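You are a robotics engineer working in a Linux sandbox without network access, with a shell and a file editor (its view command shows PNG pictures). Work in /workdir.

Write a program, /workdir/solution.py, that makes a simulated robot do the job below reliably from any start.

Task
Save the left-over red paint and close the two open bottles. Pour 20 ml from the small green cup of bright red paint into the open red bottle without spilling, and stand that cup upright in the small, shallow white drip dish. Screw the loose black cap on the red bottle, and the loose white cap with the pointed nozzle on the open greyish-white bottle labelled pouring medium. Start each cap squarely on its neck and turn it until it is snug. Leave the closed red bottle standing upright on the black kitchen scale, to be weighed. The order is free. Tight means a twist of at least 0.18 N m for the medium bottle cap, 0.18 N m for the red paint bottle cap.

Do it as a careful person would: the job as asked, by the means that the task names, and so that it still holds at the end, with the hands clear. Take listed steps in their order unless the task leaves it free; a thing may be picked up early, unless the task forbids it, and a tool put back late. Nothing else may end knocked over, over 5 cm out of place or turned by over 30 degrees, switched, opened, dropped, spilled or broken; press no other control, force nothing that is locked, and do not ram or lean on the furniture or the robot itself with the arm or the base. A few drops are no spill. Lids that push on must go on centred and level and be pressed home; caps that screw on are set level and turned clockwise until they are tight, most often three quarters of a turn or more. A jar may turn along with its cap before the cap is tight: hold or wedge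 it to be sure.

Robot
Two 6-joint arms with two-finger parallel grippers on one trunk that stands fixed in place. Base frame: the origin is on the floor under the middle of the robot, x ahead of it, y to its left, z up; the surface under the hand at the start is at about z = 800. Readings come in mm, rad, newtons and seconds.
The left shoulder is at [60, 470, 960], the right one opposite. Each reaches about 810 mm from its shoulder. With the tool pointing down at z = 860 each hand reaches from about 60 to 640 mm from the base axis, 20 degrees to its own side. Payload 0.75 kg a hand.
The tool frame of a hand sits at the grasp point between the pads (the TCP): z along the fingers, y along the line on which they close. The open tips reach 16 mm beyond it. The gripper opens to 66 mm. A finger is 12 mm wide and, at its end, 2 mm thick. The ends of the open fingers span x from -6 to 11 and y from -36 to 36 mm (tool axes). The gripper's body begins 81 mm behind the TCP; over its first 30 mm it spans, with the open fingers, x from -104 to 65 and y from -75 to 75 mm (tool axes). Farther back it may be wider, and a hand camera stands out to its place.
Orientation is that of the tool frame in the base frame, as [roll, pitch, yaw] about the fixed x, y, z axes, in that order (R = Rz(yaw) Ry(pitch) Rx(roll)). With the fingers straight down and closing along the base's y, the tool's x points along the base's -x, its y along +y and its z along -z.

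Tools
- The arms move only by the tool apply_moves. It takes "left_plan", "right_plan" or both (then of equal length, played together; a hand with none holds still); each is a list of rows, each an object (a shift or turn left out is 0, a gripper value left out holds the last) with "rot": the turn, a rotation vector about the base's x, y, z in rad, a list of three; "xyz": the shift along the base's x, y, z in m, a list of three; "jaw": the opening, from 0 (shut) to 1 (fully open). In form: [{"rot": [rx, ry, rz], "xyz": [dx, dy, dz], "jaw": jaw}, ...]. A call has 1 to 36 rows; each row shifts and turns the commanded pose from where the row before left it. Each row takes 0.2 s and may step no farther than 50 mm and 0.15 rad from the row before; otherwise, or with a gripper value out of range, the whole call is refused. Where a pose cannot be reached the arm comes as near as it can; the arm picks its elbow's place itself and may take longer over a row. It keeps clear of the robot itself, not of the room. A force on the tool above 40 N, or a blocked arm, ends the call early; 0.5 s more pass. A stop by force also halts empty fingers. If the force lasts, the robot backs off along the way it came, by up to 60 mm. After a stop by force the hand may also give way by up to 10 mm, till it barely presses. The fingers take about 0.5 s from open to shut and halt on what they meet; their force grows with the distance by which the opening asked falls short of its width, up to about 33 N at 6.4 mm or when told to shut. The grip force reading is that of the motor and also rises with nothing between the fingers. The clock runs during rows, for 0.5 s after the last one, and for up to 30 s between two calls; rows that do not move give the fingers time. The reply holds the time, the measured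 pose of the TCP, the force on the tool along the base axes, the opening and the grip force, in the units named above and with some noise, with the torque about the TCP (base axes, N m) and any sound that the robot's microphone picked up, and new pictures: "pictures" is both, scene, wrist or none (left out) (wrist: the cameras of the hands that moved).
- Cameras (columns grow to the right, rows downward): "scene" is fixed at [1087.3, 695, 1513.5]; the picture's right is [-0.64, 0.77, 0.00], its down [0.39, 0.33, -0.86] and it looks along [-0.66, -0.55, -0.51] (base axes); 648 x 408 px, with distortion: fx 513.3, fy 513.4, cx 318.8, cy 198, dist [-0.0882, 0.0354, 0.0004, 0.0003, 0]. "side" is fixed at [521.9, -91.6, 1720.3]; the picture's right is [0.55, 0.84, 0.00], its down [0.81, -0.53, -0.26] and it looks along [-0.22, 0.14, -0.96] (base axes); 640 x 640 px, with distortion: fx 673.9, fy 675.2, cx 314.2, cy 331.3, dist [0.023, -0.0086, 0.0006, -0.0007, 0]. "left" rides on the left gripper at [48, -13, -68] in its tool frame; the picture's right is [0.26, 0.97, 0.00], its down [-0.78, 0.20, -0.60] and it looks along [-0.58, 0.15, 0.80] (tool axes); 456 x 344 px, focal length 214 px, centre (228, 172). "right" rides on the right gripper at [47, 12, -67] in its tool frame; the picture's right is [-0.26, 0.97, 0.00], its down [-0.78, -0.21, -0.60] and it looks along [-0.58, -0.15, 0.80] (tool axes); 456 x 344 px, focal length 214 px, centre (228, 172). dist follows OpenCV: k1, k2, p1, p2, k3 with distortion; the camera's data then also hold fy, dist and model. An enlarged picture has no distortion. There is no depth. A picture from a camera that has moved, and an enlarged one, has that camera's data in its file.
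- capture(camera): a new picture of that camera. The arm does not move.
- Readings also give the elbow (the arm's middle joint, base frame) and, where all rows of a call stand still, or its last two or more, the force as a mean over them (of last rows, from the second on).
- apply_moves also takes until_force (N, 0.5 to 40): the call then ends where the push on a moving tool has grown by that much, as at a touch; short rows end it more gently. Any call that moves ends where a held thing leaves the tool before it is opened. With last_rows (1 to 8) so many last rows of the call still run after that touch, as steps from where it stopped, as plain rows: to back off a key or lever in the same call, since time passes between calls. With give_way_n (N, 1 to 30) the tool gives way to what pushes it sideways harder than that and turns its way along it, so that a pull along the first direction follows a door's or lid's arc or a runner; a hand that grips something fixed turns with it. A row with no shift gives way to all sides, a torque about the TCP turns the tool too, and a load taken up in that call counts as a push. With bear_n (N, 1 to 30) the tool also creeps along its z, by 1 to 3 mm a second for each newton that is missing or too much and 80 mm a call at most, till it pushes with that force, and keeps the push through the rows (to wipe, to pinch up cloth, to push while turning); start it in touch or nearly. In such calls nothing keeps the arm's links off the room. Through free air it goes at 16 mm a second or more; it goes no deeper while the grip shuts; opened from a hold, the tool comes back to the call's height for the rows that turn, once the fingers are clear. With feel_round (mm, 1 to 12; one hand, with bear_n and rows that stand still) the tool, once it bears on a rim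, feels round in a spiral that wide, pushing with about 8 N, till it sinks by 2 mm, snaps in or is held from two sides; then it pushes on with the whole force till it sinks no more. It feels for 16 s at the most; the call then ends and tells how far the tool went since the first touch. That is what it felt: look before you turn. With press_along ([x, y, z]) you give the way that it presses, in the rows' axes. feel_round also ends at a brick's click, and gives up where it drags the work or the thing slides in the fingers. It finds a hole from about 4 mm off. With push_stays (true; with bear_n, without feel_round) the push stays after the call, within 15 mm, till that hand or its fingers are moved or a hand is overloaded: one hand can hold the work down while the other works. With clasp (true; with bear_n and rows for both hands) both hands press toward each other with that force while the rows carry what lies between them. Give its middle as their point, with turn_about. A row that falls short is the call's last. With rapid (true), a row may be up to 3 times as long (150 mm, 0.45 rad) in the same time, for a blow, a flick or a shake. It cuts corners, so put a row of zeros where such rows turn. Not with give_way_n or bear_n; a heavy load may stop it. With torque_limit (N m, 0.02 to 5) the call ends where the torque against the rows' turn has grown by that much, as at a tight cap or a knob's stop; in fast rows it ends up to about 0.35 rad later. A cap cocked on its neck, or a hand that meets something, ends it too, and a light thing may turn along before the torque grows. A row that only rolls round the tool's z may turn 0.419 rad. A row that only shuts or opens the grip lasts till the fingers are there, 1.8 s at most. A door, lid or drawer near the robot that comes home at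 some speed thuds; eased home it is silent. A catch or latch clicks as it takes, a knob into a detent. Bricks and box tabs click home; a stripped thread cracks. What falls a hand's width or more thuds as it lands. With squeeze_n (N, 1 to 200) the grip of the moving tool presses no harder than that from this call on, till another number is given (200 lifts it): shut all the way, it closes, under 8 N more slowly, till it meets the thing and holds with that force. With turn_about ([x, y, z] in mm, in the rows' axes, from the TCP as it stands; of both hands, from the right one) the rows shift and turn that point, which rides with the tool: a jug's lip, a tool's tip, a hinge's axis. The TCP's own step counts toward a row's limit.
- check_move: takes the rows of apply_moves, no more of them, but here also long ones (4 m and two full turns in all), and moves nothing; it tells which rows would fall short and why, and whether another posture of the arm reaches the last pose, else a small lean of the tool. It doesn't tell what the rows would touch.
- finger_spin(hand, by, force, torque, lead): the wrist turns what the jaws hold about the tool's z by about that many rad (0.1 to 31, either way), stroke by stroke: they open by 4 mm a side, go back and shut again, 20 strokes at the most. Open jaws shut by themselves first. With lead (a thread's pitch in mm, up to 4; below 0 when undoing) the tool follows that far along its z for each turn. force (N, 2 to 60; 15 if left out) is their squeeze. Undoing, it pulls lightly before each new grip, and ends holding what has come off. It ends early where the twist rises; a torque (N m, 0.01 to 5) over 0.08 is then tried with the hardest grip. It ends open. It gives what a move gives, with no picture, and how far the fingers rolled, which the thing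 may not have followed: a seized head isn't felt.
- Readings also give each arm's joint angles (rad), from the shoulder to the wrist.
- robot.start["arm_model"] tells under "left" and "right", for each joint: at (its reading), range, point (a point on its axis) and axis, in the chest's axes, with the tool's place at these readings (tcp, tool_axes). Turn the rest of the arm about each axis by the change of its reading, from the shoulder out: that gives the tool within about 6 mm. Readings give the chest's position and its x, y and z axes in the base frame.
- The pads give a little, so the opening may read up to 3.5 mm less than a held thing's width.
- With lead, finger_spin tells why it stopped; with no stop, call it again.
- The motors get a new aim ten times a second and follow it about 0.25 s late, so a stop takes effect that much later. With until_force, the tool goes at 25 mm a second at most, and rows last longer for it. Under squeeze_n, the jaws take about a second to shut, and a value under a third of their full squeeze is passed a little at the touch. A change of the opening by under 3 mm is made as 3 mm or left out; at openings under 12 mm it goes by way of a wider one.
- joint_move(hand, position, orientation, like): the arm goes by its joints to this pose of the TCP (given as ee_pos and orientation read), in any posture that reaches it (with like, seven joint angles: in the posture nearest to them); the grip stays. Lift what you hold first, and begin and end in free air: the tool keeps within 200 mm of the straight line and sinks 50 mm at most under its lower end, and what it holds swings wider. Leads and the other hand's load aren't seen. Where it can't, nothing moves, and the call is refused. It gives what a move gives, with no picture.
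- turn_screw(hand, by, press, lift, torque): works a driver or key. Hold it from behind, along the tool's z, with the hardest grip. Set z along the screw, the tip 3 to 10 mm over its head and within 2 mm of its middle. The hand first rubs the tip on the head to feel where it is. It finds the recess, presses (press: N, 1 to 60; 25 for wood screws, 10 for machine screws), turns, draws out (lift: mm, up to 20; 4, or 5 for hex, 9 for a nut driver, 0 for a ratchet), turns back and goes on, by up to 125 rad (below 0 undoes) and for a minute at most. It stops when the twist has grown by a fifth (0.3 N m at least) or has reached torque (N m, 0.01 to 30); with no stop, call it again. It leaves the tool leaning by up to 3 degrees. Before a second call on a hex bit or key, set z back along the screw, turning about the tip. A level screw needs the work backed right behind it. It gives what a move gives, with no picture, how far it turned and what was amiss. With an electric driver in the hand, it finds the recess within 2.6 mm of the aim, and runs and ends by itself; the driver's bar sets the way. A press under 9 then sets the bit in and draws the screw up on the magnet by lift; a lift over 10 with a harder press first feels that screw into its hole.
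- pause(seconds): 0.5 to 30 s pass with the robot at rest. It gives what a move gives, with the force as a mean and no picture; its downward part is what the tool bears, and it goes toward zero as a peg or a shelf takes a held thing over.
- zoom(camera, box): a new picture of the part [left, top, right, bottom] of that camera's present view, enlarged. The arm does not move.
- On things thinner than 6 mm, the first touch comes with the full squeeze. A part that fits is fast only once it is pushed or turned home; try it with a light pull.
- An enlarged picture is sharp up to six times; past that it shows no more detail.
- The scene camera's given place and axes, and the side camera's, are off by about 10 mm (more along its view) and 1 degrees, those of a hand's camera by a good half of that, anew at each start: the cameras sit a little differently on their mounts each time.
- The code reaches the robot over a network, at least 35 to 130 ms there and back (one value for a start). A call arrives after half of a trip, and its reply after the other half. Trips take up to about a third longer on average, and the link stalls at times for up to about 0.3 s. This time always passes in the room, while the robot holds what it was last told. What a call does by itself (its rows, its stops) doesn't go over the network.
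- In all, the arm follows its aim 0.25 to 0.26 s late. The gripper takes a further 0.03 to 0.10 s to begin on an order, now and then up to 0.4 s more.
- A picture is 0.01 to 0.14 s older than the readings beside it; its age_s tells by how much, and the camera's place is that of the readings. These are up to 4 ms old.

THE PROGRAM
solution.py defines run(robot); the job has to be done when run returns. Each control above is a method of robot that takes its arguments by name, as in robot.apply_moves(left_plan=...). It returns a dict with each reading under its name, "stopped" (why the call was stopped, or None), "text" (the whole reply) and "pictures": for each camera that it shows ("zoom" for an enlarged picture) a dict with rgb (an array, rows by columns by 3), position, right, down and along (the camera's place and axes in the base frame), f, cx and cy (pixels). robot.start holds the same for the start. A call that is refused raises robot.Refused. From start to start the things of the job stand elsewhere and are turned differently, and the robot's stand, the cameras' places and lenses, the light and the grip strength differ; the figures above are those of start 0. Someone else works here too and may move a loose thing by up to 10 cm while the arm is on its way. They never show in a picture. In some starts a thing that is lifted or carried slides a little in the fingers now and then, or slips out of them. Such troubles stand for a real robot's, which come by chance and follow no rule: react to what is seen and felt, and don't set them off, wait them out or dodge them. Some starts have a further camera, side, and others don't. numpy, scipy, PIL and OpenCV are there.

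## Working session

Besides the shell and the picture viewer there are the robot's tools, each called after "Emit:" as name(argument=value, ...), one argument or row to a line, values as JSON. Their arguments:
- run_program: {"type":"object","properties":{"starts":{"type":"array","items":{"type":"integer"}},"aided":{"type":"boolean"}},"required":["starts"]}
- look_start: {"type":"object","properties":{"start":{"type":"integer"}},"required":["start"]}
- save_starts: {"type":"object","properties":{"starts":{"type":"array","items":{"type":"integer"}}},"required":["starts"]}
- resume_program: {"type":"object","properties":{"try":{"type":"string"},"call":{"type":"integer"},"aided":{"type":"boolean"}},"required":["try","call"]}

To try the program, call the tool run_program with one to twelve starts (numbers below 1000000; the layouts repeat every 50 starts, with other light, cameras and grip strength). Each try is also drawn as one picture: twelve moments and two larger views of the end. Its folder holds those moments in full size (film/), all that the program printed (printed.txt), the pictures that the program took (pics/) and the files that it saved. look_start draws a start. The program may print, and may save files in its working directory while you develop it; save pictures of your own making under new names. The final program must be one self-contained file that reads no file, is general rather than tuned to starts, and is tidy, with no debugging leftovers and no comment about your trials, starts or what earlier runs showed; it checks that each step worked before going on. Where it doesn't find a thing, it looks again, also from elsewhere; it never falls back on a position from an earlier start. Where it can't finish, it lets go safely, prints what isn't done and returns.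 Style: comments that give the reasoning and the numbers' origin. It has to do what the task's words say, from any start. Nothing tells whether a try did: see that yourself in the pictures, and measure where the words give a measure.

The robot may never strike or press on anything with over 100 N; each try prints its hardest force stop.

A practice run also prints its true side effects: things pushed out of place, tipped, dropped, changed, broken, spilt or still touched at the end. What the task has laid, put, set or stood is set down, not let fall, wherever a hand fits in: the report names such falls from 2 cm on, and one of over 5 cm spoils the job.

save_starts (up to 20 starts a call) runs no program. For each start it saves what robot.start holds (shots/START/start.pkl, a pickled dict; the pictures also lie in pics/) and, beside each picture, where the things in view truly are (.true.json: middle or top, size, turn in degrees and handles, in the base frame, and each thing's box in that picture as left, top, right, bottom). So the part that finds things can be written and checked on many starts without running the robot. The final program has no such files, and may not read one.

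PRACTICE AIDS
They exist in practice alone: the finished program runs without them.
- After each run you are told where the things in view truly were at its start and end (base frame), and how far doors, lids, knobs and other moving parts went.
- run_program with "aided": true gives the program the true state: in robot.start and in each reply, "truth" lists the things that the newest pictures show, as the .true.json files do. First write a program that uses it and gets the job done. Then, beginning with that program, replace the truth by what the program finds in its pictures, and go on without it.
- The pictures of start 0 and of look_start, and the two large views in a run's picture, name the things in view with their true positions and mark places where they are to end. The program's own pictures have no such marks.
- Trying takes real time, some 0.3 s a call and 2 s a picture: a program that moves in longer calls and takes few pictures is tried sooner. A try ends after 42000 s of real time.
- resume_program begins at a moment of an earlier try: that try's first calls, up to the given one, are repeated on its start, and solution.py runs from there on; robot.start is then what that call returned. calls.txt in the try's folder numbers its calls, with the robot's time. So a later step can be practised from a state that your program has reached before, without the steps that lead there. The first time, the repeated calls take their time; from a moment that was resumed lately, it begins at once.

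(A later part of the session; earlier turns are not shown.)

View /workdir/dev/ends_052a.png

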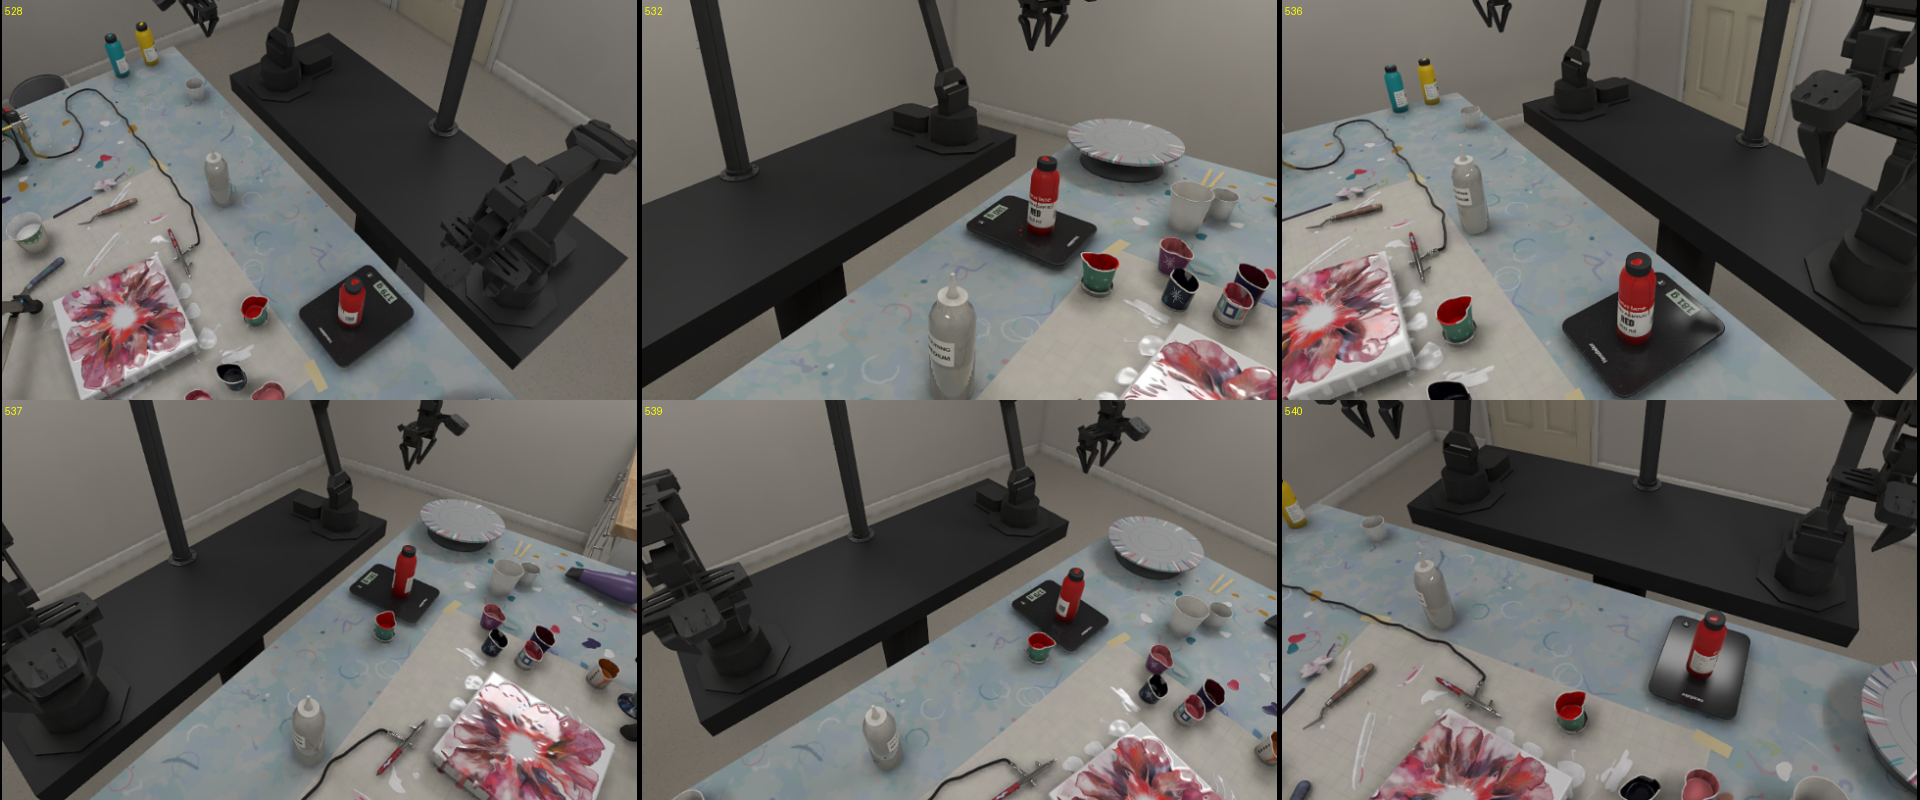

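View /workdir/dev/ends_052b.png

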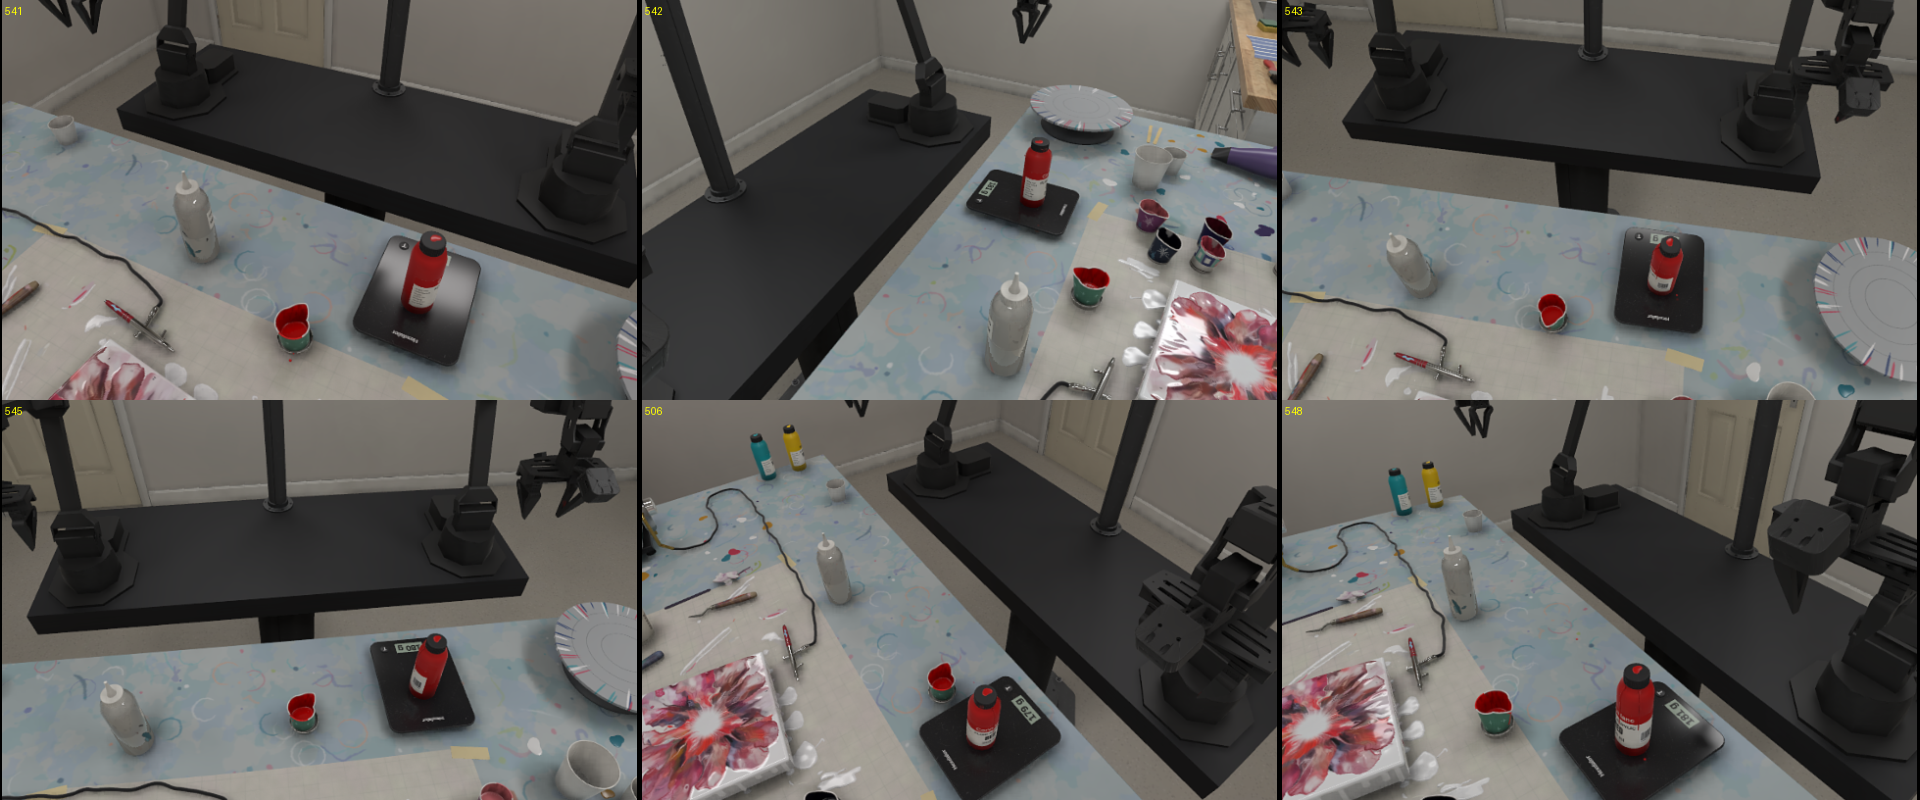

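View /workdir/runs/052_start540/film.png

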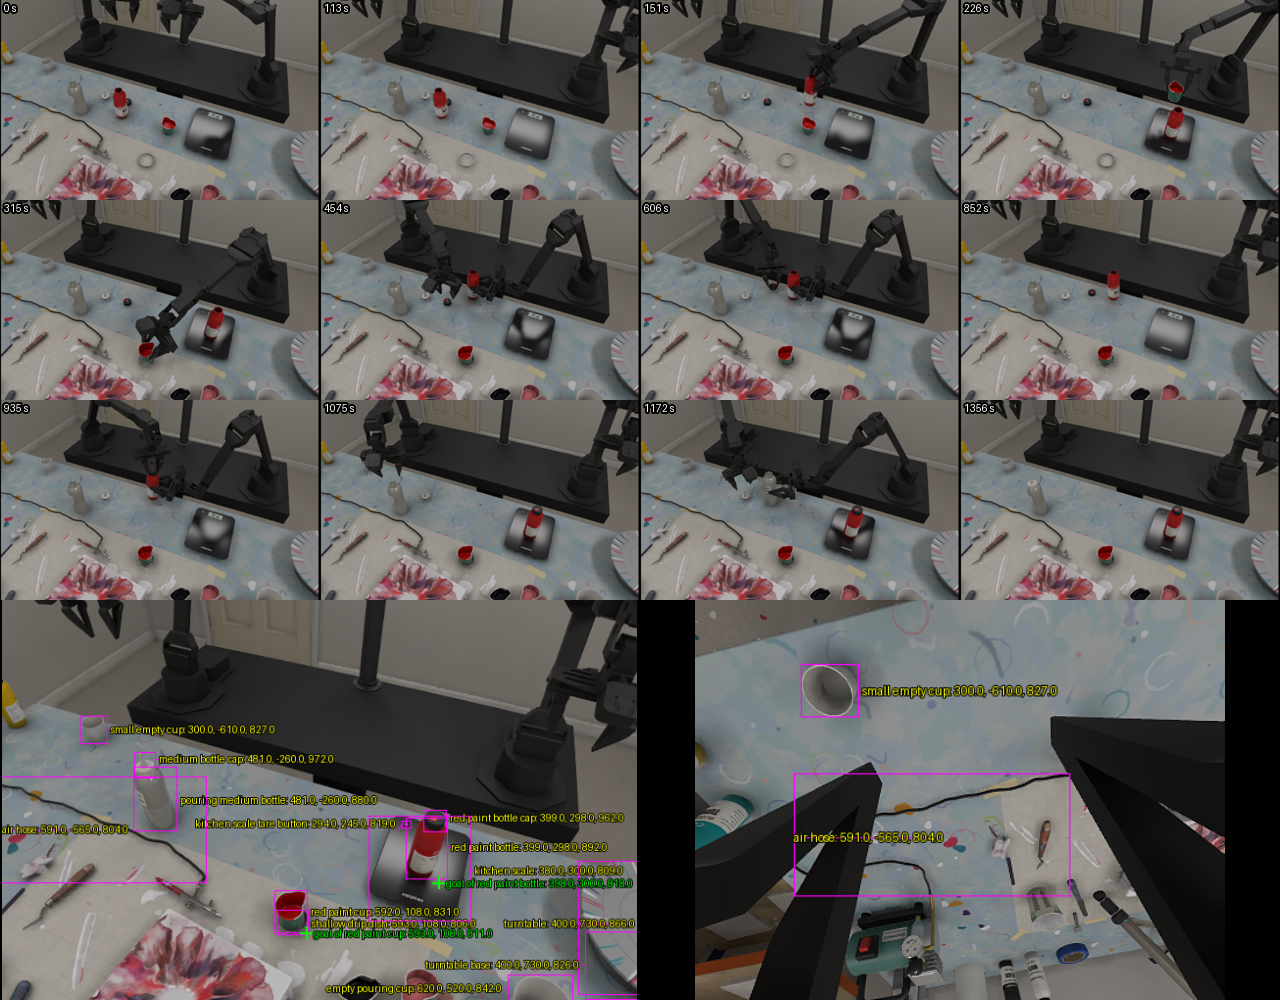

